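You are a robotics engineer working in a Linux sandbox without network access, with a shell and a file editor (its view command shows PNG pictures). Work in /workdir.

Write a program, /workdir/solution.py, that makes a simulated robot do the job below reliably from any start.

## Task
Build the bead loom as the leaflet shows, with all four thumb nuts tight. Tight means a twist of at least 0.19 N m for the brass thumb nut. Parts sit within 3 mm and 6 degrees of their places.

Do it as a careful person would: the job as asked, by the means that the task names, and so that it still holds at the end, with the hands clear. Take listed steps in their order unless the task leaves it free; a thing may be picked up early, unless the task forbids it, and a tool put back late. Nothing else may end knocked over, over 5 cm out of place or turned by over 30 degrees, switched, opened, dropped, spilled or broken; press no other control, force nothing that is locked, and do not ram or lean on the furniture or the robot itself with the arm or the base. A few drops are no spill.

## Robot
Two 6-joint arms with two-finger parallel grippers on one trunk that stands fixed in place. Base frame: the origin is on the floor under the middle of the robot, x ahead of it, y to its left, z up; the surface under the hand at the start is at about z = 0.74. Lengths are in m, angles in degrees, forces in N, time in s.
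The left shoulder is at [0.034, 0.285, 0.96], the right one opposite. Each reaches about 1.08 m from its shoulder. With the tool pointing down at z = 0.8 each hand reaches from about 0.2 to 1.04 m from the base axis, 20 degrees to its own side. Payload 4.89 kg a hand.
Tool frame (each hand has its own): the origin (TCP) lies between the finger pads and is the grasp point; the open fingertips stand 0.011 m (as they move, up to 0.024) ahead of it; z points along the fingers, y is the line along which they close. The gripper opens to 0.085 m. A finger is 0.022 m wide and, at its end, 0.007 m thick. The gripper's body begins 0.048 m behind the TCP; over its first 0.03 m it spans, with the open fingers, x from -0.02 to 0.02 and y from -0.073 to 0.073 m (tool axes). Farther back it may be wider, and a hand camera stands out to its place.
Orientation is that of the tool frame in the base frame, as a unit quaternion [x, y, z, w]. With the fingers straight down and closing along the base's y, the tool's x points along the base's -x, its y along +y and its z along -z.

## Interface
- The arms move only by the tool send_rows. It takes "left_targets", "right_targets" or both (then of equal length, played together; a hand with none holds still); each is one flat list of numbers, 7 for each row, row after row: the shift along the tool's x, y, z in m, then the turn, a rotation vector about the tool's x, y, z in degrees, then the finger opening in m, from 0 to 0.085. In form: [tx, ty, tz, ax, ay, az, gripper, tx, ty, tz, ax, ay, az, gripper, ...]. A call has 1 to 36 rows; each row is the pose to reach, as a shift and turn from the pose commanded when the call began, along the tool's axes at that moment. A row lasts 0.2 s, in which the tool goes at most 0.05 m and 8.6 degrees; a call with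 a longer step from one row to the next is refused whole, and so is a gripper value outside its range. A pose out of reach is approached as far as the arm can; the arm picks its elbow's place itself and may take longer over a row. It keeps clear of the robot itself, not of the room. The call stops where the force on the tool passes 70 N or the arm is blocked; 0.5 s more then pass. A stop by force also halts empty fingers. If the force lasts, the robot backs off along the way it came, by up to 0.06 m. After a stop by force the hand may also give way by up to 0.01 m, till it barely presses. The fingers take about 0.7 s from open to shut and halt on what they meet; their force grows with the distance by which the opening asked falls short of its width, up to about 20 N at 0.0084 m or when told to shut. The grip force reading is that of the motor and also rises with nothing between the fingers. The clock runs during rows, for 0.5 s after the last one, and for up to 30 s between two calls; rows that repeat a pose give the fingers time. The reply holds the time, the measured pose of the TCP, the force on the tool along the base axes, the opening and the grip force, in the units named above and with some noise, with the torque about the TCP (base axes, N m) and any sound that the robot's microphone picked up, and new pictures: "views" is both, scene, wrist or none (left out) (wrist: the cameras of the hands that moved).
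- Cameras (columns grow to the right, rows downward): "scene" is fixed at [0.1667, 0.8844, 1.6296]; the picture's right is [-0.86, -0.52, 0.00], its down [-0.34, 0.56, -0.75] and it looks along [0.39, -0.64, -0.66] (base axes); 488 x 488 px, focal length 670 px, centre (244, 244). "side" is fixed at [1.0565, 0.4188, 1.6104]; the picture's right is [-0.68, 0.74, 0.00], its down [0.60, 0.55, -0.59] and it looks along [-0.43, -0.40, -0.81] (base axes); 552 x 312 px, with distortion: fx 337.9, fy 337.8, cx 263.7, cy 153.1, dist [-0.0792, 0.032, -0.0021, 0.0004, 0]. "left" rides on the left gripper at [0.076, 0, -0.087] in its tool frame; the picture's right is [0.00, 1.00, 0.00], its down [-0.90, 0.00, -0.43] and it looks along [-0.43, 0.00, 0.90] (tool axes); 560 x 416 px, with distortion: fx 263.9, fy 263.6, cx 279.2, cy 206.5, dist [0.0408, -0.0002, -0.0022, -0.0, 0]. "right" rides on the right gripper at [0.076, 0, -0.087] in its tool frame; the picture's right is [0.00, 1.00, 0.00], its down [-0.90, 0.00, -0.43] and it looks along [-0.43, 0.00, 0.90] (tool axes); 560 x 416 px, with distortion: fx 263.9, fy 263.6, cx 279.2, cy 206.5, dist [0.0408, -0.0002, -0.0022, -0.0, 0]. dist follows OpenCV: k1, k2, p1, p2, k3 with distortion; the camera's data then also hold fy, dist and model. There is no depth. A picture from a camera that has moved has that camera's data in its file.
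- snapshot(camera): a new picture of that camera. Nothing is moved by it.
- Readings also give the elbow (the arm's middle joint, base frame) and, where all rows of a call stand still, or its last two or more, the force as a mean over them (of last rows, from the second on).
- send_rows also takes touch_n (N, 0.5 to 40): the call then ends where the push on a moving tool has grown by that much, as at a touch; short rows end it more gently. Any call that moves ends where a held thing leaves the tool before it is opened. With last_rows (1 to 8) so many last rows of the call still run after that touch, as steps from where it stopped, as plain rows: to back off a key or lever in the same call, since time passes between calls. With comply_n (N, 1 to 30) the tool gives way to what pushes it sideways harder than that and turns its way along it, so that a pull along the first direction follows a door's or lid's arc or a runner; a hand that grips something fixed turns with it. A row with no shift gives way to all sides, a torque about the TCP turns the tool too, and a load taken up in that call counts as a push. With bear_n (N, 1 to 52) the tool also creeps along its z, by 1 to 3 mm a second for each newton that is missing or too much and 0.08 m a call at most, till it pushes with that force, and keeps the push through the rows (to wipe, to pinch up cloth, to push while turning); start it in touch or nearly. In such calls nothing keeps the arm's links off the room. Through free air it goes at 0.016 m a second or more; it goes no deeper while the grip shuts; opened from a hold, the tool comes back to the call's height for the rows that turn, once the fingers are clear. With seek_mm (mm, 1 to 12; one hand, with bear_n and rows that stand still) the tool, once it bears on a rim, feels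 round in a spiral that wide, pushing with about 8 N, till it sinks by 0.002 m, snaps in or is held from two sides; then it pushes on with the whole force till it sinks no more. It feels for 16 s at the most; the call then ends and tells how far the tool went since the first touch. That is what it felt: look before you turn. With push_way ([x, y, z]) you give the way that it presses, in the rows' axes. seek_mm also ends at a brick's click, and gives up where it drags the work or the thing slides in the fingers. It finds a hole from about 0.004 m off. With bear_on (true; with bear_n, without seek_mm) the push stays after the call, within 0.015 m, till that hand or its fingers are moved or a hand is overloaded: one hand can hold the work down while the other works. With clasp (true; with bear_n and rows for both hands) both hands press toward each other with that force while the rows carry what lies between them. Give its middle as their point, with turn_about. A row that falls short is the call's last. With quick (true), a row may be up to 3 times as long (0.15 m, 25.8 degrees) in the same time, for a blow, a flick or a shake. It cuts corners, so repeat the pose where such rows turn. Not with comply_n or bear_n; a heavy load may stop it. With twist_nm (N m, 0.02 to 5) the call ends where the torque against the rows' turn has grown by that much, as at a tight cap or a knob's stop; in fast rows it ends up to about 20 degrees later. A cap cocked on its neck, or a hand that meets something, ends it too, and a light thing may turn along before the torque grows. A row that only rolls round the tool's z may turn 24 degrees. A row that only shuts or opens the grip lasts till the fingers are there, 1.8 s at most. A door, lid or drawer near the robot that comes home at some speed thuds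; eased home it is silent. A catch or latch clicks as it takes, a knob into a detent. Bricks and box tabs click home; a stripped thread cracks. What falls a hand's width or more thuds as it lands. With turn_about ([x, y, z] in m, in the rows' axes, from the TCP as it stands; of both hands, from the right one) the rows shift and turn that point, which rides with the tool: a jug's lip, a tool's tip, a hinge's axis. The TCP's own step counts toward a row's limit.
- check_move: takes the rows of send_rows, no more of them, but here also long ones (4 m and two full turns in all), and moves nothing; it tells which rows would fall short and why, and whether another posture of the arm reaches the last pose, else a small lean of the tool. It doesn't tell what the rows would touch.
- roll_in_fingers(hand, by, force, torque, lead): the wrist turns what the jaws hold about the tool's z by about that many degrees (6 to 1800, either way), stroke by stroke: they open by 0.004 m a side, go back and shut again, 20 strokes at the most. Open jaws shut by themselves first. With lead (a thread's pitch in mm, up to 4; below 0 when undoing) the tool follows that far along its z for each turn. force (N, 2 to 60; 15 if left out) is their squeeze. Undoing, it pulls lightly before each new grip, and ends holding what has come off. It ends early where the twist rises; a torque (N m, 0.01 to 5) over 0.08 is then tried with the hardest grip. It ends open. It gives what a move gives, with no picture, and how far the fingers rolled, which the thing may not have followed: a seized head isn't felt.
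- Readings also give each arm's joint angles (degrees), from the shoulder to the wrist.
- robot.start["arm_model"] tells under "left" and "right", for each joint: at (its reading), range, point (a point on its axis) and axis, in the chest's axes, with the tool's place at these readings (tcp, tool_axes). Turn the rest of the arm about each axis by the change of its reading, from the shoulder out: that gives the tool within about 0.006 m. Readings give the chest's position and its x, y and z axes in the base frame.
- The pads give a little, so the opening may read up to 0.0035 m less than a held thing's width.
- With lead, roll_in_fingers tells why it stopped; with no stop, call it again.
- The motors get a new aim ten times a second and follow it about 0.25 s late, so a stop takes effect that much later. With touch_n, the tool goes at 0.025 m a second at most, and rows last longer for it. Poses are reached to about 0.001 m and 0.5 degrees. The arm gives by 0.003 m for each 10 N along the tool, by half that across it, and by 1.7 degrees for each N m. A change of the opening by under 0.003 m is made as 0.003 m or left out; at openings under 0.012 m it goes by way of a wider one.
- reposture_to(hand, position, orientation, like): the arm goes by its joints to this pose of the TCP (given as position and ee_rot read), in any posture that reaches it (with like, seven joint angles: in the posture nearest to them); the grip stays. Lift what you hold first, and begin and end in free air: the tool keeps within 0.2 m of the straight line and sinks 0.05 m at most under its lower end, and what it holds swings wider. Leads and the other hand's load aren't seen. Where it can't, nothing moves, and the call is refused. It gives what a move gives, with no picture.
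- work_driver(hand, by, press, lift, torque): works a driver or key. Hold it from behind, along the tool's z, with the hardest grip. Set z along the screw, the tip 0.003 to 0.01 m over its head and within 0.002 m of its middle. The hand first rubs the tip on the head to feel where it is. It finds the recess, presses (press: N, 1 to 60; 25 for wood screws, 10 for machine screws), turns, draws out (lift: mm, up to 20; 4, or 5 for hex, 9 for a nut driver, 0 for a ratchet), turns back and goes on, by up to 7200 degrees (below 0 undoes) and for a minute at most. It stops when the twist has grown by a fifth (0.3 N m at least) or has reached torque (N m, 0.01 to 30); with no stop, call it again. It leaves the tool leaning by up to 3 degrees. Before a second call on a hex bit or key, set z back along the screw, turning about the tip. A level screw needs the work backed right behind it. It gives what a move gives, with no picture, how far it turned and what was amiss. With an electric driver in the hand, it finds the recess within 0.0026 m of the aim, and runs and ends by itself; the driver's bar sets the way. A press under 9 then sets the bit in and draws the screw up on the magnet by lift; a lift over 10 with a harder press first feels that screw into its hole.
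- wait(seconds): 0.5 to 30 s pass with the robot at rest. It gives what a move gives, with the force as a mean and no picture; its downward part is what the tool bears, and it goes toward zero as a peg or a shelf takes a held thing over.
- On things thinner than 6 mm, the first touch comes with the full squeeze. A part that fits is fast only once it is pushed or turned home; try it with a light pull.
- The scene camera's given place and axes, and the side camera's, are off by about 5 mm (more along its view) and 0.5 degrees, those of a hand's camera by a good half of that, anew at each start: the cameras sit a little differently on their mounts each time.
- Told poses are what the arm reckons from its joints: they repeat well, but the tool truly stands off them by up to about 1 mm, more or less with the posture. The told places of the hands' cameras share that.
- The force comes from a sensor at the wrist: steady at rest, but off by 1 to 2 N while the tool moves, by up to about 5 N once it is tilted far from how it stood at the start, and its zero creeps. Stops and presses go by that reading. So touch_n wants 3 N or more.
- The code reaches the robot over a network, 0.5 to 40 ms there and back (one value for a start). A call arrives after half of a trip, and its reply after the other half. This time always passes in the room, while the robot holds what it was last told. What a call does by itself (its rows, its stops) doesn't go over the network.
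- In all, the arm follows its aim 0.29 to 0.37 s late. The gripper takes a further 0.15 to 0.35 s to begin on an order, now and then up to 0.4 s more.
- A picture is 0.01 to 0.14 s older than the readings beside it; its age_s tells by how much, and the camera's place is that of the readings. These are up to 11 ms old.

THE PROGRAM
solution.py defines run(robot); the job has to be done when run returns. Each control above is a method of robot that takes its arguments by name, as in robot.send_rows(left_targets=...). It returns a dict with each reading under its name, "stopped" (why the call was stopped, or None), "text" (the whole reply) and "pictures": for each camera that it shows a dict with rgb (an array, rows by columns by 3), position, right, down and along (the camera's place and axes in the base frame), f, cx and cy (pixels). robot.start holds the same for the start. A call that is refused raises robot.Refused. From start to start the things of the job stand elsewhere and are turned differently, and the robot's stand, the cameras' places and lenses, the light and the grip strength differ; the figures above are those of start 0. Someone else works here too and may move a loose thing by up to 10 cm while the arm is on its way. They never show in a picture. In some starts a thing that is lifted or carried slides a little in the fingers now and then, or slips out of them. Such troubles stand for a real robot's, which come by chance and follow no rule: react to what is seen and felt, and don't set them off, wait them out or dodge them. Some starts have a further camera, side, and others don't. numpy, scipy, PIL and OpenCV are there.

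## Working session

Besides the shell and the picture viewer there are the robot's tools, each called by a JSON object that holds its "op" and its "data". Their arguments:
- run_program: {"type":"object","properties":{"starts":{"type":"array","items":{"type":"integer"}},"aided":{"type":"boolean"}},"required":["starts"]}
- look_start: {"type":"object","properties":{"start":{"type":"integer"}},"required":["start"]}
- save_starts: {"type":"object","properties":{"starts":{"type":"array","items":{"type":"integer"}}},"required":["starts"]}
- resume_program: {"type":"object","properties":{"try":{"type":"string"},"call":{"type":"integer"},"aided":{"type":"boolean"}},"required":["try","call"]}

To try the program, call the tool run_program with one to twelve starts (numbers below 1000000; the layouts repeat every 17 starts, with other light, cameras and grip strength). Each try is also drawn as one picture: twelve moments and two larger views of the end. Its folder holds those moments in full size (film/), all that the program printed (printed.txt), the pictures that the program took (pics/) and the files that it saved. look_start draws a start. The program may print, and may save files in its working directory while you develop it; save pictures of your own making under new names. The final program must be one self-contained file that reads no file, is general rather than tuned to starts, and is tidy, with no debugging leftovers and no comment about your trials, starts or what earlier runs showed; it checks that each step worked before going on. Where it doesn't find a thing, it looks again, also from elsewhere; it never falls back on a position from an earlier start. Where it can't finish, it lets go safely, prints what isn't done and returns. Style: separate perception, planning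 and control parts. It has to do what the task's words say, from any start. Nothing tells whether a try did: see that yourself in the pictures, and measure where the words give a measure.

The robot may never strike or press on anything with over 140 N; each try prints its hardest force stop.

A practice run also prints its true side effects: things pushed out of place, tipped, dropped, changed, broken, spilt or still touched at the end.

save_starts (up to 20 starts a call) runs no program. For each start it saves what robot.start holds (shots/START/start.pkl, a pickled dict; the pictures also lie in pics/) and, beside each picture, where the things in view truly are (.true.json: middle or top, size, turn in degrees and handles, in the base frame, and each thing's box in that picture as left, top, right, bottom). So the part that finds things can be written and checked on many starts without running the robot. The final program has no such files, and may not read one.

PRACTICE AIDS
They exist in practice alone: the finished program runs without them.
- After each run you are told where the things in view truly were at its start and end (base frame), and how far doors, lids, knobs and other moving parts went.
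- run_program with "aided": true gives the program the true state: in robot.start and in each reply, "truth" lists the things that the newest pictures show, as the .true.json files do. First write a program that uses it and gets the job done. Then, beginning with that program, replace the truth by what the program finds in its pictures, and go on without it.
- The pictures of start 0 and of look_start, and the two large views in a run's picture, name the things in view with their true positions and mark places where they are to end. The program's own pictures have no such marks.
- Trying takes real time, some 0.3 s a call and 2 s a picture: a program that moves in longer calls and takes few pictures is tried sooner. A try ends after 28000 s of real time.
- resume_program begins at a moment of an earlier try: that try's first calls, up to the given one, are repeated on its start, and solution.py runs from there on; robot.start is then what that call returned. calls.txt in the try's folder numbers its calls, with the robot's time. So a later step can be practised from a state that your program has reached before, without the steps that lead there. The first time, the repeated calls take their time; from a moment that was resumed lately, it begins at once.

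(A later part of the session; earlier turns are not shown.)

```bash
cd /workdir && cat src/35_world.py
```

```text
# ============================================================================ perception: what is where

SIDES = {'left': 1, 'right': -1}


class World:
    """Everything that has been seen, and which seats of the loom are filled."""

    def __init__(self):
        self.table, self.table_ends = TABLE_GUESS, dict.fromkeys(SIDES, 560.0)
        self.base = self.leaflet = None
        self.trays, self.loose, self.filled = [], [], []
        self.mat, self.failures = np.zeros((0, 3)), []

    def seated(self, seat):
        return Thing(seat.shape, self.base.pose @ seat.pose)

    def open_seats(self):
        return [seat for seat in SEATS if seat not in self.filled]

    def things(self, *but):
        known = [self.base, self.leaflet, *self.trays, *self.loose]
        known += [self.seated(seat) for seat in self.filled if seat not in but]
        return [thing for thing in known if thing is not None and thing not in but]

    def obstacles(self, *but):
        return self.things(*but) + [Thing(TABLE, pose(self.table * Z))]

    def missing(self):
        """How many parts of each kind are neither in the loom nor known to lie somewhere."""
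        needed = collections.Counter(seat.shape for seat in self.open_seats())
        return needed - collections.Counter(part.shape for part in self.loose)

    def misgiving(self, tool):
        """A cost for bringing the hand down where that has failed before."""
        return 5 * sum(np.linalg.norm((tool - failed)[:2, 3]) < 4 and gap_between(tool, failed)[1] < 12
                       for failed in self.failures)

    def map_table(self, views):
        """Finds the leaflet, the trays, the bare mat and the table's ends from above."""
        self.leaflet = find_leaflet(views, self.table) or self.leaflet
        trays = flat_candidates(PLAIN_TRAY, TRAY_RIM, views, self.table, 2)
        self.trays = [tray for score, tray in trays if score > 0.6]
        grid = Grid(views, (WORK_AREA[0][0], -900, self.table), (WORK_AREA[1][0], 900, self.table), 5.0)
        inland = ndimage.distance_transform_edt(grid.material('mat') > 0.5, grid.step)
        self.mat = grid.low + 3 * grid.step * np.argwhere(inland[::3, ::3] > 30)
        across = grid.low[1] + grid.step * np.flatnonzero((grid.material('table') > 0.5).sum(0) > 15)
        self.table_ends = {side: (sign * across).max(initial=500.0) for side, sign in SIDES.items()}

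    def measure_tray(self, tray, views):
        """Fits a tray and tells whether, and at which end, it has cradles for the bars."""
        trials = [Thing(PLAIN_TRAY, tray.pose @ pose((x, y, 0))) for x, y in itertools.product((-4, 0, 4), repeat=2)]
        tray.pose = max(trials, key=lambda trial: fit(trial, views, (), FLAT, (4, 2, 1.5)).share).pose
        ways = [Thing(BAR_TRAY, tray.pose @ pose(rotation=turn(Z, yaw))) for yaw in (0, 180)]
        evidence = [Match(way, views).evidence for way in ways]
        if np.ptp(evidence) > 0.15 * (Match(ways[0], views).shown - Match(tray, views).shown):
            tray.shape, tray.pose = BAR_TRAY, ways[np.argmax(evidence)].pose

    def track_base(self, views, others=()):
        """Follows small shifts of the base. Returns False where it is no longer there."""
        trial = Thing(BASE, self.base.pose)
        if fit(trial, views, self.things(self.base) + list(others), FLAT, (6, 3, 2, 1.5)).share < 0.45:
            return False
        self.base.pose = pose((*trial.position[:2], self.table), turn(Z, heading(trial.pose[:3, 0])))
        return True

    def update_parts(self, views, spot, radius):
        """Replaces what was known of the loose parts round a spot by what the views show."""
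        expected = [part for part in self.loose + self.fallen_into_seats(views)
                    if np.linalg.norm((part.position - spot)[:2]) < radius - 45]
        self.loose = [part for part in self.loose if part not in expected]
        highest = STUD_TOP if self.base.distance([spot])[0] < radius / 2 else 26
        self.loose += detect_parts(views, spot, radius, self.table, self.missing(), self.obstacles(), expected, highest)

    def fallen_into_seats(self, views):
        """Parts of the kind that comes next, lying in those open seats where the views suggest one."""
        shape = self.open_seats()[0].shape
        guesses = [Thing(shape, lifted(self.seated(seat).pose, 1)) for seat in self.open_seats()
                   if seat.shape is shape or seat.shape in BARS and shape in BARS]
        return [guess for guess in guesses if shows_colour(guess, views, self.things())]

    def still_there(self, part, view, earlier_views):
        """Whether a new view shows a loose part where it was; if so, it sharpens the part's pose."""
        others, trial = self.things(part), Thing(part.shape, part.pose)
        fit(trial, earlier_views + [view], others, looseness((2, 2, 0.05), (0.02, 0.02, 2)), (3, 2))
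        if Match(trial, [view], others).share < 0.3:
            return False
        part.pose = trial.pose
        return True

    def misplacement(self, seat, part):
        """How far a part is off a seat: sideways and upward in millimetres, and in degrees."""
        home = self.seated(seat).pose
        axes = [2] if seat.shape in (NUT, *BARS) else [0, 2]
        angles = [angle_between(home[:3, axis], part.pose[:3, axis]) for axis in axes]
        if seat.shape is not NUT:
            angles[0] = abs(wrap(angles[0], 180))
        shift = part.position - home[:3, 3]
        return np.linalg.norm(shift[:2]), shift[2], max(angles)

    def is_home(self, seat, views):
        """Whether the views show a part well in a seat, rather than riding on its rim."""
        home, others = self.seated(seat).pose, self.things(seat)
        starts = [home, lifted(home, 5)]
        if seat.shape in BARS:
            starts += [lifted(home, 6) @ pose(4 * end * Z, turn(X, -pitch * end))
                       for end, pitch in itertools.product((-1, 1), (6, 11))]
        else:
            starts.append(home @ pose((5 if seat.shape is KEEPER else 0) * Z, turn(X, 180)))
        parts = [Thing(seat.shape, start) for start in starts]
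        match, part = max(((fit(part, views, others, looseness((1, 1, 3), 2)), part) for part in parts),
                          key=lambda trial: trial[0].evidence)
        aside, above, angle = self.misplacement(seat, part)
        return (match.share > 0.4 and aside < 2.5 and abs(above) < seat.leeway and angle < 5
                and shows_colour(part, views, others))

    def part_in(self, seat):
        """The loose part, if any, that is in a seat after all; a nut need only be on its stud."""
        limits = (6, 10, 30) if seat.shape is NUT else (2.5, seat.leeway - 0.8, 4)
        return next((part for part in self.loose if part.shape is seat.shape
                     and np.less(self.misplacement(seat, part), limits).all()), None)

    def doubtful_seats(self, views):
        """The filled seats whose parts the views should show, but don't."""
        matches = {seat: Match(self.seated(seat), views, self.things(seat)) for seat in self.filled}
        return [seat for seat, match in matches.items() if match.shown > 60 and match.share < 0.2]


def held_pose(load, view):
    """Where a view shows a held part, in the tool frame, and whether that is plainly not where it was."""
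    before = Match(Thing(load.shape, view.tool @ load.pose), [view])
    trials = []
    for x, z, pitch in itertools.product((0, -3, 3), (0, 4, 9), (0, -10, 10)):
        part = Thing(load.shape, view.tool @ pose((x, 0, z), turn(Y, pitch)) @ load.pose)
        trials.append((fit(part, [view], (), BETWEEN_PADS, (6, 3, 2, 1.5), view.tool[:3, :3]), part))
        if before.share > 0.8 * trials[0][0].share > 0.35:
            return inverse(view.tool) @ part.pose, False
    match, part = max(trials, key=lambda trial: trial[0].evidence)
    return inverse(view.tool) @ part.pose, match.share > 0.45 and before.share < 0.7 * match.share
```

```bash
cd /workdir && cat tmp/q2.py && cat src/60_build.py
```

```text
exec(open('/workdir/tmp/common.py').read())
for tag,n,V,T,k in rec('018_start8'):
    if tag=='held' and n in (133,174):
        view=V[0]; load=Thing(SH[k['load'][0]],k['load'][1]); out=[]
        for x, z, pitch in itertools.product((0, -3, 3), (0, 4, 9), (0, -10, 10)):
            part = Thing(load.shape, view.tool @ pose((x, 0, z), turn(Y, pitch)) @ load.pose)
            m=fit(part, [view], (), BETWEEN_PADS, (6, 3, 2, 1.5), view.tool[:3, :3]); out.append((round(m.evidence,1),round(m.share,2),(x,z,pitch),(inverse(view.tool)@part.pose)[:3,3]-load.position))
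        print(n); [print('  ',o) for o in sorted(out,key=lambda o:-o[0])[:7]]


# ============================================================================ control: the job

ATTEMPTS_PER_SEAT = 18
TOUCH = 5.0
SQUEEZE = 14.0  # closing by this much gives the full force, and keeps empty fingertips from swinging far forward
NEAR, FAR = (205, 120), (330, 210)  # how far from a spot the camera stands, and how far round it parts are sought
VIEW_YAWS = ((-100, 0, 100), (-70, 25, 120), (-120, -25, 70))  # after each setback it looks from other sides
PECKS = [np.zeros(3)] + [radius * turn(Z, angle) @ X for radius, first in ((1.5, 0), (2.8, 30))
                         for angle in range(first, 360, 60)]
SNUG, TIGHT_ENOUGH, TIGHT = 0.12, 0.215, 0.26  # twists in N m
THREAD_PITCH, NUT_OPENING, NUT_REACH = 1.0, 36.0, fingertip(24) - 4


class Builder:
    def __init__(self, robot):
        self.robot, self.world = robot, World()
        self.arms = {side: Arm(robot, side) for side in SIDES}
        self.calibrated, self.surveyed = set(), False
        self.close_views, self.leads = [], []
        self.view_yaws = collections.deque(VIEW_YAWS)

    # ------------------------------------------------------------------------ getting about

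    def use(self, side):
        """Parks the other arm and returns this one."""
        for other in self.arms.values():
            if other.side != side and gap_between(other.tool, parking(other.side))[0] > 20:
                self.travel(other, parking(other.side))
        return self.arms[side]

    def travel(self, arm, goal, look=False):
        """Moves over everything to a goal, feeling its way on the last stretch down."""
        way = route(self.world, arm.side, arm.aim, goal, arm.load)
        low = way[-1][2, 3] > goal[2, 3] + 1
        if arm.move(*way, rest=1, look=look and not low) and low:
            arm.move(goal, step=5, rest=1, look=look, touch_n=TOUCH)
        distance, angle = gap_between(arm.tool, goal)
        if arm.stopped or distance > 5 or angle > 4:
            self.world.failures.append(goal)
            raise Setback(f'the {arm.side} hand did not arrive', arm.tool[:3, 3])

    # ------------------------------------------------------------------------ looking

    def look_from(self, arm, tools, opening=FULLY_OPEN):
        if arm.load is None and arm.asked_opening != opening:
            arm.move(carrying(arm.aim, self.world.table))
            arm.grip(opening)
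        views = []
        for tool in tools:
            self.travel(arm, tool, look=True)
            views.append(arm.view)
        return views

    def look_at(self, arm, spot, distance):
        yaws = sorted(self.view_yaws[0], reverse=yaw_of(arm.tool) > 0)
        tools = viewpoints(self.world, arm.side, spot, distance, yaws)
        if not tools:
            raise Setback(f'the {arm.side} hand finds no place to look from')
        return self.look_from(arm, tools)

    def overview(self, places):
        views = []
        for side, sign in SIDES.items():
            tools = [pulled_in(self.world, side, pose((x, sign * y, 1100), facing(0))) for x, y in places]
            views += self.look_from(self.use(side), tools)
        return views

    def survey(self):
        """Finds the base, the leaflet, the trays and the parts that lie in and round the trays."""
        world, views = self.world, []
        for places in (((520, 240), (720, 240)), ((620, 40), (620, 440))):
            views += self.overview(places)
            world.map_table(views)
            if any(self.measure_base(base) for score, base in flat_candidates(BASE, BASE_TOP, views, world.table, 3)
                   if score > 0.35):
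                break
        else:
            raise Setback('the base is not to be seen')
        world.map_table(views)
        for tray in sorted(world.trays, key=lambda tray: tray.position[1]):
            views = self.look_at(self.use(nearer_side(tray.position)), tray.position + 15 * Z, FAR[0])
            world.measure_tray(tray, views)
            world.update_parts(views, tray.position, FAR[1])
        self.surveyed = True

    def measure_base(self, base):
        """Checks and measures the base. Each camera is calibrated on it once, and the arms are made to agree."""
        world = self.world
        if world.base is not None and base.pose[:3, 0] @ world.base.pose[:3, 0] < 0:
            base.pose = base.pose @ pose(rotation=turn(Z, 180))
        world.base = base
        for side in [side for side in SIDES if side not in self.calibrated] or [nearer_side(base.position)]:
            arm = self.use(side)
            tools = viewpoints(world, side, base.position + BASE_TOP * Z, 225, (-70, 70, 0))
            views = self.look_from(arm, tools[:-1]) + self.look_from(arm, tools[-1:], 35)
            if side in self.calibrated:
                return fit(base, views, world.things(base), FLAT, (9, 6, 3, 2, 1.5)).share > 0.55
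            seen = Thing(BASE, base.pose)
            if calibrate(arm.camera, views, seen).share < 0.65:
                arm.camera.error = np.eye(4)
                return False
            balance_colours(arm.camera, views, seen)
            if not self.calibrated:
                world.table = seen.position[2]
                base.pose = pose(seen.position, turn(Z, heading(seen.pose[:3, 0])))
            elif gap_between(base.pose, seen.pose)[0] < 5:
                arm.shift_frame(base.position - seen.position)
            else:
                self.calibrated.clear()
                return False
            self.calibrated.add(side)
        return True

    def track_base(self, views, others):
        if not self.world.track_base(views, others):
            self.surveyed = False
            raise Setback('the base has moved')

    def inspect(self, side, spot, scale):
        """Looks at a spot from three sides and takes in what lies there."""
        spot = np.r_[spot[:2], self.world.table + 15]
        self.close_views = self.look_at(self.use(side), spot, scale[0])
        self.world.update_parts(self.close_views, spot, scale[1])

    def search(self, shape):
        """Looks for a part: where something last went amiss, round the trays, all over the loom, then everywhere."""
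        world = self.world
        looks = [(spot, FAR) for spot in self.leads[::-1] + [thing.position for thing in (*world.trays, world.base)]]
        looks += [(place(world.base.pose, along * X), NEAR) for along in (-105, 0, 105)]
        looks += [(np.array([x, y, world.table]), FAR) for y in (0, -290, 290, -580, 580) for x in (500, 800)]
        self.leads = []
        for spot, scale in looks:
            if any(part.shape is shape for part in world.loose):
                return
            self.inspect(nearer_side(spot), spot, scale)
        if not any(part.shape is shape for part in world.loose):
            raise Setback(f'no {shape.name} is to be seen')

    def plan(self, seat):
        """The next move toward filling a seat, from a close look at the part; None if the part is in the seat."""
        world = self.world
        if not any(part.shape is seat.shape for part in world.loose):
            self.search(seat.shape)
        if world.part_in(seat):
            return None
        parts = [part for part in world.loose if part.shape is seat.shape]
        move = choose_move(world, parts, seat)
        spot = (move.grasp.part if move else parts[0]).position
        self.inspect(move.side if move else nearer_side(spot), spot, NEAR)
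        if world.part_in(seat):
            return None
        if move is None or move.grasp.part.shape is seat.shape:
            parts = [part for part in world.loose if np.linalg.norm((part.position - spot)[:2]) < 65]
        else:
            parts = world.loose
        move = choose_move(world, [part for part in parts if part.shape is seat.shape], seat)
        if move is None:
            raise Setback(f'there is no {seat.shape.name} to take where one was seen', spot)
        return move

    def check_seat(self, seat):
        """Looks at a seat from three sides. Returns whether its part is home, and the views."""
        part = self.world.seated(seat)
        views = self.look_at(self.use(self.handy_side(part.position)), part.position, NEAR[0])
        self.track_base(views, [part])
        return self.world.is_home(seat, views), views

    def handy_side(self, spot):
        """The side whose hand is at a spot already, or else the nearer one."""
        return next((side for side, arm in self.arms.items() if np.linalg.norm(arm.tool[:3, 3] - spot) < 150),
                    nearer_side(spot))

    # ------------------------------------------------------------------------ taking and leaving parts

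    def pick(self, arm, grasp):
        world, part, up = self.world, grasp.part, way_out(grasp.tool)
        back = grasp.way_back(world.obstacles(part))[1]
        arm.grip(grasp.opening)
        self.travel(arm, shifted(grasp.tool, back + 38 * up), look=True)
        if not world.still_there(part, arm.view, self.close_views):
            raise Setback(f'the {part.shape.name} has moved', part.position)
        arm.move(*(shifted(grasp.tool, shift) for shift in (back + 25 * up, back, 0 * up)),
                 step=4, rest=1, touch_n=TOUCH)
        if gap_between(arm.tool, grasp.tool)[0] < 2.5:
            arm.grip(grasp.width - SQUEEZE if grasp.width > 30 else 0, look=True)
        if not -3.5 < arm.opening - grasp.width < 1.9:
            world.failures.append(grasp.tool)
            self.let_go(arm, grasp.opening, back)
            raise Setback(f'the fingers did not close on the {part.shape.name}', part.position)
        world.loose.remove(part)
        middle = place(inverse(arm.tool), part.position) * (1, 0, 1) + grasp.hold[1, 3] * Y
        arm.grasp, arm.load = grasp, Thing(part.shape, pose(middle, grasp.hold[:3, :3]))
        arm.load_as_seen = Thing(part.shape, held_pose(arm.load, arm.view)[0])
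        arm.move(shifted(arm.aim, back), shifted(arm.aim, back + 20 * Z), step=5)

    def follow_slide(self, arm):
        """Takes from the latest picture how the held part has slid in the fingers."""
        seen, slid = held_pose(arm.load_as_seen, arm.view)
        if slid:
            arm.load.pose = seen @ inverse(arm.load_as_seen.pose) @ arm.load.pose
            arm.load_as_seen.pose = seen

    @staticmethod
    def let_go(arm, opening, back=0 * Z):
        arm.grip(opening)
        arm.load = None
        arm.move(shifted(arm.aim, back), shifted(arm.aim, back + 25 * way_out(arm.aim)), step=6)

    def set_down(self, arm, target):
        self.travel(arm, lifted(target, 20) @ inverse(arm.load.pose), look=True)
        self.follow_slide(arm)
        arm.move(lifted(target, 12) @ inverse(arm.load.pose), lifted(target, -6) @ inverse(arm.load.pose),
                 step=2, touch_n=3.5)
        self.world.loose.append(Thing(arm.load.shape, target))
        self.let_go(arm, arm.grasp.opening)

    def line_up(self, arm, seat):
        """From a picture over the seat: measures base and load anew, and returns the part's target pose."""
        self.follow_slide(arm)
        self.track_base([arm.view], [Thing(arm.load.shape, arm.tool @ arm.load.pose)])
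        target = min(seat_targets(self.world, arm.side, seat, arm.load.pose),
                     key=lambda way: gap_between(arm.tool, way @ inverse(arm.load.pose))[1])
        end = target @ inverse(arm.load.pose)
        if lean_of(end) > 25 or arm.grasp.cost_at(end, self.world.obstacles()) > 20:
            raise Setback(f'the {seat.shape.name} has slid too far in the fingers')
        return target

    def insert(self, arm, seat, target):
        """Lowers the held part into its seat by touch, a nut to the start of the thread. Returns its height there."""

        def at(height, aside=(0, 0, 0), yaw=0.0):
            return pose(target[:3, 3] + aside + height * Z, turn(Z, yaw) @ target[:3, :3]) @ inverse(arm.load.pose)

        def height_now():
            return place(arm.tool, arm.load.position)[2] - target[2, 3]

        entered = min(seat.entry - 2, 8.5)
        self.travel(arm, at(seat.entry + 14), look=True)
        for aside in PECKS:
            target = self.line_up(arm, seat)
            arm.move(at(seat.entry + 5, aside), step=3, rest=1, touch_n=TOUCH)
            arm.move(at(seat.entry - 4, aside), at(-4, aside), step=2.5, touch_n=TOUCH)
            if entered < height_now() < seat.entry - 3:
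                arm.move(at(-4, aside), step=2.5, touch_n=2 * TOUCH)
            for swing in (1.5, 3.0):
                if 1 < height_now() < 7 and seat.shape is not NUT:
                    wiggle = [at(max(height_now() - 5, -1.5), aside, yaw) for yaw in (0, swing, 0, -swing, 0)]
                    arm.move(*wiggle, step=2, turn_step=1, rest=2)
            if height_now() < entered:
                return height_now()
            arm.move(at(seat.entry + 8, aside), step=8, rest=1, look=True)
        raise Setback(f'the {seat.shape.name} does not go into its place', target[:3, 3])

    # ------------------------------------------------------------------------ nuts

    def screw_down(self, arm, seat, height):
        """Turns a nut that is on its stud down, stroke by stroke. Returns the highest twist that it bore."""
        axis = self.world.seated(seat).position
        first, last = stroke_yaws(arm.side, axis)

        def grip_pose():
            return pose(axis + (max(height, 0) + NUT_REACH) * Z, facing(first))

        arm.grip(NUT_OPENING)
        if arm.load is None:
            self.travel(arm, grip_pose())
        arm.load, snug, zeros, twists = None, False, [], [0.0]
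        for _ in range(18):
            arm.move(grip_pose(), step=3, rest=2)
            zeros.append(arm.twist)
            arm.grip(0)
            if not 21.5 < arm.opening < 26.5:
                break
            if snug:
                twists.append(self.tighten(arm, np.mean(zeros)))
                snug = twists[-1] > SNUG / 2
            else:
                snug = not arm.roll(first - last, 20 if height > 1 else 10, THREAD_PITCH, twist_nm=SNUG)
            height -= THREAD_PITCH * (first - yaw_of(arm.tool)) / 360
            if max(twists) > TIGHT_ENOUGH or sum(twist > SNUG for twist in twists) > 3:
                break
            arm.grip(NUT_OPENING)
            arm.roll(yaw_of(arm.aim) - first, 20)
        self.let_go(arm, NUT_OPENING)
        return max(twists)

    @staticmethod
    def tighten(arm, zero):
        """Turns on in small steps till the nut bears the wanted twist. Returns the highest mean of two readings."""
        readings, peak = [0.0], 0.0
        while len(readings) < (30 if peak > SNUG / 2 else 8) and peak <= TIGHT and arm.roll(4, 4, rest=1):
            readings.append(arm.twist - zero)
            peak = max(peak, np.mean(readings[-2:]))
        return peak

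    # ------------------------------------------------------------------------ the whole job

    def advance(self, seat):
        """Makes one move toward filling a seat, and checks its outcome."""
        world, move = self.world, self.plan(seat)
        if move is None:
            part = world.part_in(seat)
            world.loose.remove(part)
            arm, height = self.use(nearer_side(part.position)), world.misplacement(seat, part)[1]
        else:
            arm = self.use(move.side)
            self.pick(arm, move.grasp)
            if move.seat is None:
                self.set_down(arm, move.target)
                return
            height = self.insert(arm, seat, move.target)
        spot = world.seated(seat).position
        self.leads.append(spot)
        if seat.shape is NUT and self.screw_down(arm, seat, height) < TIGHT_ENOUGH:
            raise Setback('the nut is not tight', spot)
        if arm.load is not None:
            self.let_go(arm, arm.grasp.opening)
        home, views = self.check_seat(seat)
        if not home:
            raise Setback(f'the {seat.shape.name} is not home', spot)
        world.filled.append(seat)
        self.leads.pop()
        for other in world.doubtful_seats(views):
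            if not self.check_seat(other)[0]:
                world.filled.remove(other)
                raise Setback(f'a {other.shape.name} has left its place', world.seated(other).position)

    def recover(self, spot):
        """Frees the hands, and looks at what may have changed."""
        for arm in self.arms.values():
            if arm.slipped:
                self.let_go(arm, arm.grasp.opening)
        if not self.surveyed:
            self.survey()
        for arm in self.arms.values():
            if arm.load is not None:
                self.put_aside(self.use(arm.side))
        if spot is not None:
            self.leads.append(spot)
            self.inspect(nearer_side(spot), spot, FAR)
            if self.world.missing():
                self.inspect(nearer_side(spot), spot, NEAR)

    def put_aside(self, arm):
        """Rests the held part on the mat."""
        world, part = self.world, Thing(arm.load.shape, arm.tool @ arm.load.pose)
        for _, target in sorted(mat_targets(arm.load, free_spots(world, part, [arm.side])), key=lambda way: way[0]):
            end = target @ inverse(arm.load.pose)
            if workable(world, arm.side, end, arm.load) and not world.misgiving(end) \
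                    and arm.grasp.cost_at(end, world.obstacles()) < 20:
                self.set_down(arm, target)
                return
        self.lower_and_let_go(arm)

    def lower_and_let_go(self, arm):
        arm.move(lifted(arm.aim, self.world.table - arm.aim[2, 3]), step=4, touch_n=TOUCH)
        self.leads.append(arm.tool[:3, 3])
        self.let_go(arm, arm.grasp.opening)

    def build(self):
        attempts, spot = collections.Counter(), None
        while seats := self.world.open_seats():
            attempts[seats[0]] += 1
            if attempts[seats[0]] > ATTEMPTS_PER_SEAT:
                return
            try:
                self.recover(spot)
                spot = None
                self.advance(seats[0])
            except (Setback, self.robot.Refused) as trouble:
                print(f'Trying again: {trouble}.')
                spot = getattr(trouble, 'spot', None)
                self.surveyed &= attempts[seats[0]] % 5 > 0
                self.view_yaws.rotate()

    def withdraw(self):
        for arm in self.arms.values():
            try:
                if arm.load is not None:
                    self.lower_and_let_go(arm)
                self.travel(arm, parking(arm.side))
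            except (Setback, self.robot.Refused) as trouble:
                print(f'The {arm.side} hand is not parked: {trouble}.')


def run(robot):
    builder = Builder(robot)
    builder.build()
    builder.withdraw()
    undone = collections.Counter(seat.shape.name for seat in builder.world.open_seats())
    print('Not done: ' + ', '.join(f'{count} x {name}' for name, count in undone.items()) + '.' if undone
          else 'The loom is built and its four nuts are tight.')
```

```bash
cd /workdir && cat src/45_plan.py src/50_arm.py
```

```text
# ============================================================================ planning: grips and moves

CARRY_HEIGHT = 105.0
ROOMY = 2.5
BAD_COST = 80.0

# For each kind: the axes along which the fingers may close on it, with a cost, and how far they reach down its sides.
BAR_SPINS = (0, -18, 18)
CLOSING_AXES = {CHEEK: [(X, 0), (Y, 1), (Z, 2)], KEEPER: [(X, 0), (Y, 1), (Z, 2)], DISH: [(Y, 0), (X, 1)],
                NUT: [(turn(Z, yaw) @ X, 0) for yaw in range(0, 180, 15)],
                **{bar: [(turn(Z, spin) @ X, abs(spin) / 9) for spin in BAR_SPINS] + [(Z, ends)]
                   for bar, ends in ((ROLLER, 4), (SPRING, 30))}}
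BITES = {CHEEK: (20, 11, 7), KEEPER: (8.5, 6.5), DISH: (12, 8), NUT: (11, 8, 6.5),
         SPRING: (14, 11.5, 9.5), ROLLER: (19, 16, 14)}
TURNING_LEANS = (30, -60)
LEANS = (0, -15, 15, -30, -45, *TURNING_LEANS)
SPARES = {7.0: 0.0, 4.0: 0.6, 2.0: 2.0}


def hand_at(tool, opening):
    return place(tool, whole_hand(round(opening)).shell)


def hand_room(tool, opening, things, least=25.0):
    """The hand's clearance. The studs are thin enough to pass between its points, so their tips are tested too."""
    least = clearance(hand_at(tool, opening), things, least)
    for base in (thing for thing in things if thing.shape is BASE):
        tips = place(base.pose, [(*stud, STUD_TOP - 3) for stud in STUDS])
        least = clearance(tips, [Thing(whole_hand(round(opening)), tool)], least + 3) - 3
    return least


def way_out(tool):
    """The steepest direction in which open fingers slide off a part."""
    return unit(Z - tool[:3, 1] * tool[2, 1])


def crowding_cost(room):
    return 2 * max(0, ROOMY - room) + 12 * max(0, 0.8 - room)


class Grasp:
    """A way to hold a part: `hold` is the part's pose in the tool frame."""

    def __init__(self, part, rotation, anchor, lean, width, spare, cost):
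        lowest = np.array([6 * np.clip(lean / 30, -1, 1), 0, fingertip(width) - 5])
        self.hold = inverse(pose(anchor - rotation @ lowest, rotation)) @ part.pose
        self.part, self.lean, self.width, self.cost = part, lean, width, cost
        self.opening = min(FULLY_OPEN, width + 2 * spare)

    @property
    def tool(self):
        return self.part.pose @ inverse(self.hold)

    def cost_at(self, tool, obstacles):
        """How crowded the hand is, open and shut, where it takes or leaves the part."""
        part = Thing(self.part.shape, tool @ self.hold)
        return crowding_cost(min(hand_room(tool, self.opening, obstacles + [part], ROOMY),
                                 clearance(hand_at(tool, self.width), obstacles, ROOMY)))

    def cost_along(self, shifts, obstacles):
        """How crowded the open hand is as it moves by these shifts, or how much the part would catch."""
        shell = self.part.shape.shell
        outside = place(self.part.pose, shell[np.hypot(*shell[:, :2].T) > 5])
        room = clearance(np.vstack([outside + shift for shift in shifts]), obstacles, 0) + ROOMY + 1
        for shift in shifts[1::2]:
            room = hand_room(shifted(self.tool, shift), self.opening, obstacles, min(room, ROOMY))
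        return crowding_cost(room)

    def way_back(self, obstacles):
        """(cost, shift): how hand and part draw back before they rise, where a bar is in the way above them."""
        bars = [bar for bar in obstacles if bar.shape in BARS and bar.position[2] > self.part.position[2] + 15]
        rises = np.arange(6, 49, 6)[:, None] * way_out(self.tool)
        ways = [(self.cost_along(rises, bars) if bars else 0, 0 * Z)]
        if ways[0][0] > 1:
            nearest = min(bars, key=lambda bar: bar.distance([self.part.position])[0])
            level = unit(self.tool[:3, 0] * (1, 1, 0))
            outward = level * np.sign(level @ (self.tool[:3, 3] - nearest.position))
            for back in [45 * outward + 2 * Z] + [-32 * self.tool[:3, 2]] * (self.lean != 0):
                shifts = np.vstack([np.linspace(back / 6, back, 6), back + rises])
                ways.append((1 + self.cost_along(shifts, obstacles), back))
        return min(ways, key=lambda way: way[0])


def pad_places(part, axis, lean, depth, length):
    """(cost, slide, bite) for the pads, on a part that reaches so far down and sideways from its middle.

    A part that lies the wrong way up is taken deep, and by a corner that stays off the mat after a quarter turn.
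    A bar's end faces are free only above its axle.
    """
    if part.shape in BARS and axis is Z:
        return [(0, 0, depth - AXLE_RADIUS - 1)]
    shares = (0, -0.2, 0.2, -0.4, 0.4) + ((-0.6, 0.6) if part.shape in BARS else ())
    bites, slides = BITES[part.shape], [(5 * abs(share), share * length) for share in shares]
    if part.tilt > 45:
        bites = [depth + min(depth, 10) - gap for gap in (2, 4.5)]
        if lean in TURNING_LEANS:
            slides.append((0, np.sign(lean) * (7 + 12 * math.cos(math.radians(lean)) - min(length, 10))))
    return [(cost + 0.5 * (bites[0] - bite), slide, bite) for cost, slide in slides for bite in bites]


def grasp_families(part):
    """The ways to take a part from above: one list for each attitude of the hand, the plainest first."""
    axes = part.pose[:3, :3]
    corners = part.shape.corners @ axes.T
    for (axis, fuss), sign in itertools.product(CLOSING_AXES[part.shape], (1, -1)):
        closing = sign * axes @ axis
        if abs(closing[2]) > 0.35:
            continue
        across = axes[:, 0 if axis is Z else 2]
        down = min((way * side for side in (across, np.cross(across, closing)) for way in (1, -1)),
                   key=lambda direction: direction[2])
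        sideways, faces = np.cross(closing, down), part.shape.body.corners() @ axes.T @ closing
        depth, length, width = (corners @ down).max(), (corners @ sideways).max(), np.ptp(faces)
        middle = part.position + faces.mean() * closing
        for lean in LEANS:
            rotation = np.c_[sideways, closing, down] @ turn(Y, -lean)
            plain = fuss + abs(lean) / 10 + lean_of(rotation) / 15 + abs(yaw_of(rotation)) / 200
            family = [Grasp(part, rotation, middle + slide * sideways + (bite - 5 - depth) * down,
                            lean, width, spare, plain + cost + SPARES[spare])
                      for cost, slide, bite in pad_places(part, axis, lean, depth, length) for spare in SPARES]
            yield sorted(family, key=lambda grasp: grasp.cost)


def carrying(tool, table, load=None):
    """The pose, raised till hand and load pass over everything on the table."""
    points = hand_at(tool, 0)
    if load is not None:
        points = np.vstack([points, place(tool @ load.pose, load.shape.corners)])
    return lifted(tool, max(0, table + CARRY_HEIGHT - points[:, 2].min()))


def workable(world, side, tool, load):
    return reachable(world, side, tool) and reachable(world, side, carrying(tool, world.table, load))


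# One arm takes a part and leaves it at a target pose: in a seat, or else on the mat.
Move = collections.namedtuple('Move', 'cost side grasp target seat')
NO_MOVE = Move(BAD_COST, None, None, None, None)


def cheapest(*moves):
    return min(moves, key=lambda move: move.cost)


def stroke_yaws(side, spot):
    """Where the longest turn of the wrist that screws a nut down begins and ends."""
    plane = posture(side, pose(spot, facing(0)))[1]
    first = min(plane + WRIST_RANGE - 10, 165)
    return first, max(first - 270, -165)


def seat_targets(world, side, seat, hold):
    """The poses in which a held part may go into a seat."""
    target = world.seated(seat).pose
    if seat.shape is NUT:
        rotation = facing(stroke_yaws(side, target[:3, 3])[0] - 10) @ hold[:3, :3]
        return [pose(target[:3, 3], align(rotation[:, 2], Z) @ rotation)]
    return [target @ pose(rotation=turn(seat.shape.up, yaw) @ turn(Z, spin))
            for yaw in (0, 180) for spin in (BAR_SPINS if seat.shape in BARS else (0,))]


def free_spots(world, part, sides):
    """A few places on the mat that these arms reach, with room for a part and for the fingers."""
    room = np.min([thing.distance(world.mat + 8 * Z) for thing in world.things(part)], axis=0)
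    merit = np.minimum(room, part.shape.radius + 45) - 0.02 * np.linalg.norm(world.mat - part.position, axis=1)
    spots = []
    for index in np.argsort(-merit):
        spot = world.mat[index]
        if room[index] > part.shape.radius + 12 and all(np.linalg.norm(spot - other) > 50 for other in spots) \
                and all(reachable(world, side, pose(spot + (25, 0, 180), facing(0))) for side in sides):
            spots.append(spot)
    return spots[:4]


def mat_targets(load, spots):
    """(cost, pose) for resting a held part on the mat; the nearer to upright it comes, the cheaper."""
    face = load.pose[:3, 2] if abs(load.pose[1, 2]) < 0.7 else load.pose[:3, 0]
    square = wrap(math.degrees(math.atan2(face[0], face[2])), 90)
    targets = []
    for lean in (square, square - 90, square + 90):
        part = Thing(load.shape, pose(rotation=facing(0, lean) @ load.pose[:3, :3]))
        part.pose = levelled(part)
        length = facing(0, lean) @ load.pose[:3, 2 if load.shape in BARS else 0]
        if -63 < lean < 33 and (load.shape is NUT or abs(length[2]) < 0.5):
            cost = Thing(load.shape, spun_level(part)).tilt / 3.5 + abs(lean) / 15
            height = -place(part.pose, load.shape.corners)[:, 2].min()
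            for yaw in (0, -45, 45, -90, 90, -135, 135):
                rotation = turn(Z, yaw) @ part.pose[:3, :3]
                targets += [(cost + rank / 2 + abs(yaw) / 100, pose(spot + height * Z, rotation))
                            for rank, spot in enumerate(spots)]
    return targets


def turnable(world, part, things):
    """Whether a part that lies the wrong way up leaves a hand the room to give it a quarter turn toward upright."""
    ways = [part.pose[:3, 2]] if part.tilt < 135 else [part.pose[:3, 1], -part.pose[:3, 1]]
    tools = [pose(part.position + 5 * Z, facing(heading(-lean * way), lean)) for way in ways for lean in TURNING_LEANS]
    return any(workable(world, side, tool, None) and hand_room(tool, FULLY_OPEN, things) > 5
               for tool in tools for side in SIDES)


def best_move(world, part, seat, targets):
    """The cheapest move of a part; targets(side, hold) gives the (cost, pose) in which it may be left."""
    options, obstacles = [], world.obstacles(part)
    for family in grasp_families(part):
        plainest = family[0]
        for side in SIDES:
            if workable(world, side, plainest.tool, Thing(part.shape, plainest.hold)):
                options += [(plainest.cost + cost + (side != nearer_side(part.position)), side, family, target)
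                            for cost, target in targets(side, plainest.hold)]
    taking = functools.cache(lambda grasp: grasp.cost_at(grasp.tool, obstacles) + world.misgiving(grasp.tool))
    leaving, best = functools.cache(lambda grasp: grasp.way_back(obstacles)[0]), NO_MOVE
    for least, side, family, target in sorted(options, key=lambda option: option[0]):
        for grasp in family:
            cost, bound = least + grasp.cost - family[0].cost, 0.92 * best.cost - 0.3
            if cost > bound:
                break
            cost += taking(grasp)
            if cost > bound:
                continue
            end, left = target @ inverse(grasp.hold), Thing(part.shape, target)
            if cost + crowding_cost(hand_at(end, grasp.width)[:, 2].min() - world.table) > bound:
                continue
            if not workable(world, side, end, Thing(part.shape, grasp.hold)):
                break
            cost += grasp.cost_at(end, obstacles) + world.misgiving(end)
            cost += leaving(grasp) if cost < bound else 0
            if cost < bound and left.tilt > 45 and part.shape not in BARS:
                cost += 0 if turnable(world, left, world.things(part)) else 8
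            best = cheapest(best, Move(cost, side, grasp, target, seat))
    return best


def move_to_seat(world, part, seat):
    def targets(side, hold):
        ends = [(target, target @ inverse(hold)) for target in seat_targets(world, side, seat, hold)]
        return [(lean_of(end) / 2 + abs(yaw_of(end)) / 200, target) for target, end in ends if lean_of(end) < 20]

    return NO_MOVE if part.shape is NUT and part.tilt > 6 else best_move(world, part, seat, targets)


def move_to_mat(world, part, *helpers):
    spots = {side: free_spots(world, part, (side, *helpers)) for side in SIDES}
    return best_move(world, part, None, lambda side, hold: mat_targets(Thing(part.shape, hold), spots[side]))


def lying_on(world, part):
    """The loose part, if any, that lifting this one would upset."""
    for other in world.loose:
        rising = [Thing(part.shape, lifted(part.pose, height)) for height in (4, 8, 12, 16)]
        if other is not part and other.position[2] > part.position[2] \
                and clearance(np.vstack([place(step.pose, core_points(part.shape)) for step in rising]), [other]) < -1:
            return other
    return None


def next_move(world, part, seat):
    """The move that brings a part nearest to its seat: straight there, or else by way of the mat."""
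    upper = lying_on(world, part)
    if upper is not None:
        clearing = move_to_mat(world, upper)
        return clearing._replace(cost=clearing.cost + 15)
    direct = move_to_seat(world, part, seat)
    if direct.cost < 12:
        return direct
    relay = move_to_mat(world, part, nearer_side(world.seated(seat).position))
    return cheapest(direct, relay._replace(cost=relay.cost + 10))


def choose_move(world, parts, seat):
    """The best next move of any of these parts, or None.

    A part that has fallen on the loom goes before it is built in. Of the others, the first that is easy will do.
    """
    best, goal = NO_MOVE, world.seated(seat).position
    for part in sorted(parts, key=lambda part: part.tilt + np.linalg.norm(part.position - goal) / 50):
        urgency = 30 * (world.base.distance([part.position * (1, 1, 0) + world.table * Z])[0] < 10)
        if best.cost > 5 or urgency:
            move = next_move(world, part, seat)
            best = cheapest(best, move._replace(cost=move.cost - urgency) if move.grasp else move)
    return best if best.grasp else None


def route(world, side, start, goal, load=None):
    """Waypoints: straight up, across clear of the leaflet, and last to a pose above the goal."""
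    ends = [carrying(tool, world.table, load) for tool in (start, goal)]
    for height in (0, 70, 140, 210):
        across = [pulled_in(world, side, lifted(tool, height)) if height else tool for tool in ends]
        passed = np.vstack([hand_at(tool, FULLY_OPEN)[::7] for tool in path(*across)[:-1]] + [start[:3, 3]])
        if world.leaflet is None or clearance(passed, [world.leaflet]) > 12:
            break
    return [ends[0], *across, ends[1]] if height else ends


def viewpoints(world, side, spot, distance, yaws):
    """Poses from which to look at a spot, each moved till it is clear of everything."""
    tools = []
    for yaw in yaws:
        options = [carrying(viewpoint(spot, distance, yaw, lean), world.table) for lean in (10, 0, -10, 20)]
        tool = max(options, key=lambda option: min(spare_room(world, side, option), 5))
        while hand_room(pulled_in(world, side, tool), FULLY_OPEN, world.things()) < 15:
            tool = shifted(tool, (-15, 0, 15))
        tools.append(pulled_in(world, side, tool))
    return [tool for tool in tools if reachable(world, side, tool)]


# ============================================================================ control: one arm

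ROWS_PER_CALL = 36
AIM_GRAIN = looseness(0.35, 0.16)


class Setback(Exception):
    """A step did not work. `spot` is where to look afterwards."""

    def __init__(self, reason, spot=None):
        super().__init__(reason)
        self.spot = spot


class Arm:
    """Moves one hand by poses in the base frame and keeps its latest readings.

    Rows count from the commanded pose, which is not told and which the arm only follows in steps of
    a millimetre and half a degree. So `aim` estimates it, from what was asked and what was reached.
    """

    def __init__(self, robot, side):
        self.robot, self.side, self.camera = robot, side, Camera()
        self.offset = np.zeros(3)
        self.asked_opening = FULLY_OPEN
        self.grasp = self.load = self.load_as_seen = None
        self.take_in(robot.start)

    @property
    def slipped(self):
        return self.load is not None and abs(self.opening - self.grasp.width) > 4

    def shift_frame(self, shift):
        """Corrects all told places of this arm by a shift."""
        self.camera.bias, self.offset = self.camera.bias + shift, self.offset + shift
        self.tool, self.aim = shifted(self.tool, shift), shifted(self.aim, shift)

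    def take_in(self, reply, asked=None):
        told = pose(1000 * np.array(reply[self.side + '_position']),
                    Rotation.from_quat(reply[self.side + '_ee_rot']).as_matrix())
        self.opening = 1000 * reply[self.side + '_grip_width']
        self.force = np.array(reply[self.side + '_wrist_force'])
        self.twist = reply[self.side + '_ft_torque'][2]
        self.stopped, self.reply = reply['stopped'], reply
        picture = (reply.get('pictures') or {}).get(self.side)
        self.view = None if picture is None else View(picture, self.camera, min(self.opening, FULLY_OPEN))
        if self.view:
            self.offset = self.view.tool[:3, 3] - told[:3, 3]
        self.tool = self.view.tool if self.view else shifted(told, self.offset)
        self.follow_aim(None if self.stopped else asked)

    def follow_aim(self, asked):
        if asked is not None:
            miss = pose_twist(inverse(asked) @ self.tool)
            doubt = self.doubt + (0.3 * AIM_GRAIN) ** 2
            doubt[:3] += doubt[3] * gap_between(self.aim, asked)[0] ** 2
            if (miss ** 2 < 12 * (doubt + AIM_GRAIN ** 2)).all():
                gain = doubt / (doubt + AIM_GRAIN ** 2)
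                self.aim, self.doubt = asked @ twist_pose(gain * miss), (1 - gain) * doubt
                return
        self.aim, self.doubt = self.tool, AIM_GRAIN ** 2

    def send(self, poses, opening=None, look=False, **options):
        if opening is not None:
            self.asked_opening = float(np.clip(opening, 0, FULLY_OPEN))
        rows = []
        for twist in (pose_twist(inverse(self.aim) @ goal) for goal in poses):
            rows += [*(twist[:3] / 1000).tolist(), *np.degrees(twist[3:]).tolist(), self.asked_opening / 1000]
        if look:
            options['views'] = 'wrist'
        self.take_in(self.robot.send_rows(**{self.side + '_targets': rows}, **options), poses[-1])

    def move(self, *goals, step=ROW_SHIFT, turn_step=ROW_TURN, rest=0, look=False, **options):
        """Goes through the goals on straight lines. Returns False where something stopped it."""
        poses = [tool for start, end in zip((self.aim, *goals), goals) for tool in path(start, end, step, turn_step)]
        poses += [goals[-1]] * rest
        while poses:
            count = sum(1 for _ in itertools.takewhile(lambda tool: abs(yaw_of(tool) - yaw_of(self.aim)) < 170,
                                                       poses[:ROWS_PER_CALL]))
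            self.send(poses[:count], look=look and count == len(poses), **options)
            if self.slipped:
                raise Setback(f'the {self.load.shape.name} slipped', self.tool[:3, 3])
            poses = [] if self.stopped else poses[count:]
        return not self.stopped

    def roll(self, degrees, rate, lead=0.0, rest=0, **options):
        """Turns the hand about its own z by so much a row, and advances it by a lead for each whole turn."""
        for part in [degrees / 2] * 2 if abs(degrees) > 170 else [degrees]:
            angles = np.linspace(0, part, 1 + max(1, math.ceil(abs(part) / rate)))[1:]
            poses = [self.aim @ pose(lead * angle / 360 * Z, turn(Z, angle)) for angle in angles]
            self.send(poses + poses[-1:] * rest, **options)
            if self.stopped:
                return False
        return True

    def grip(self, opening, look=False):
        self.send([self.aim] * 3, opening, look=look)
```

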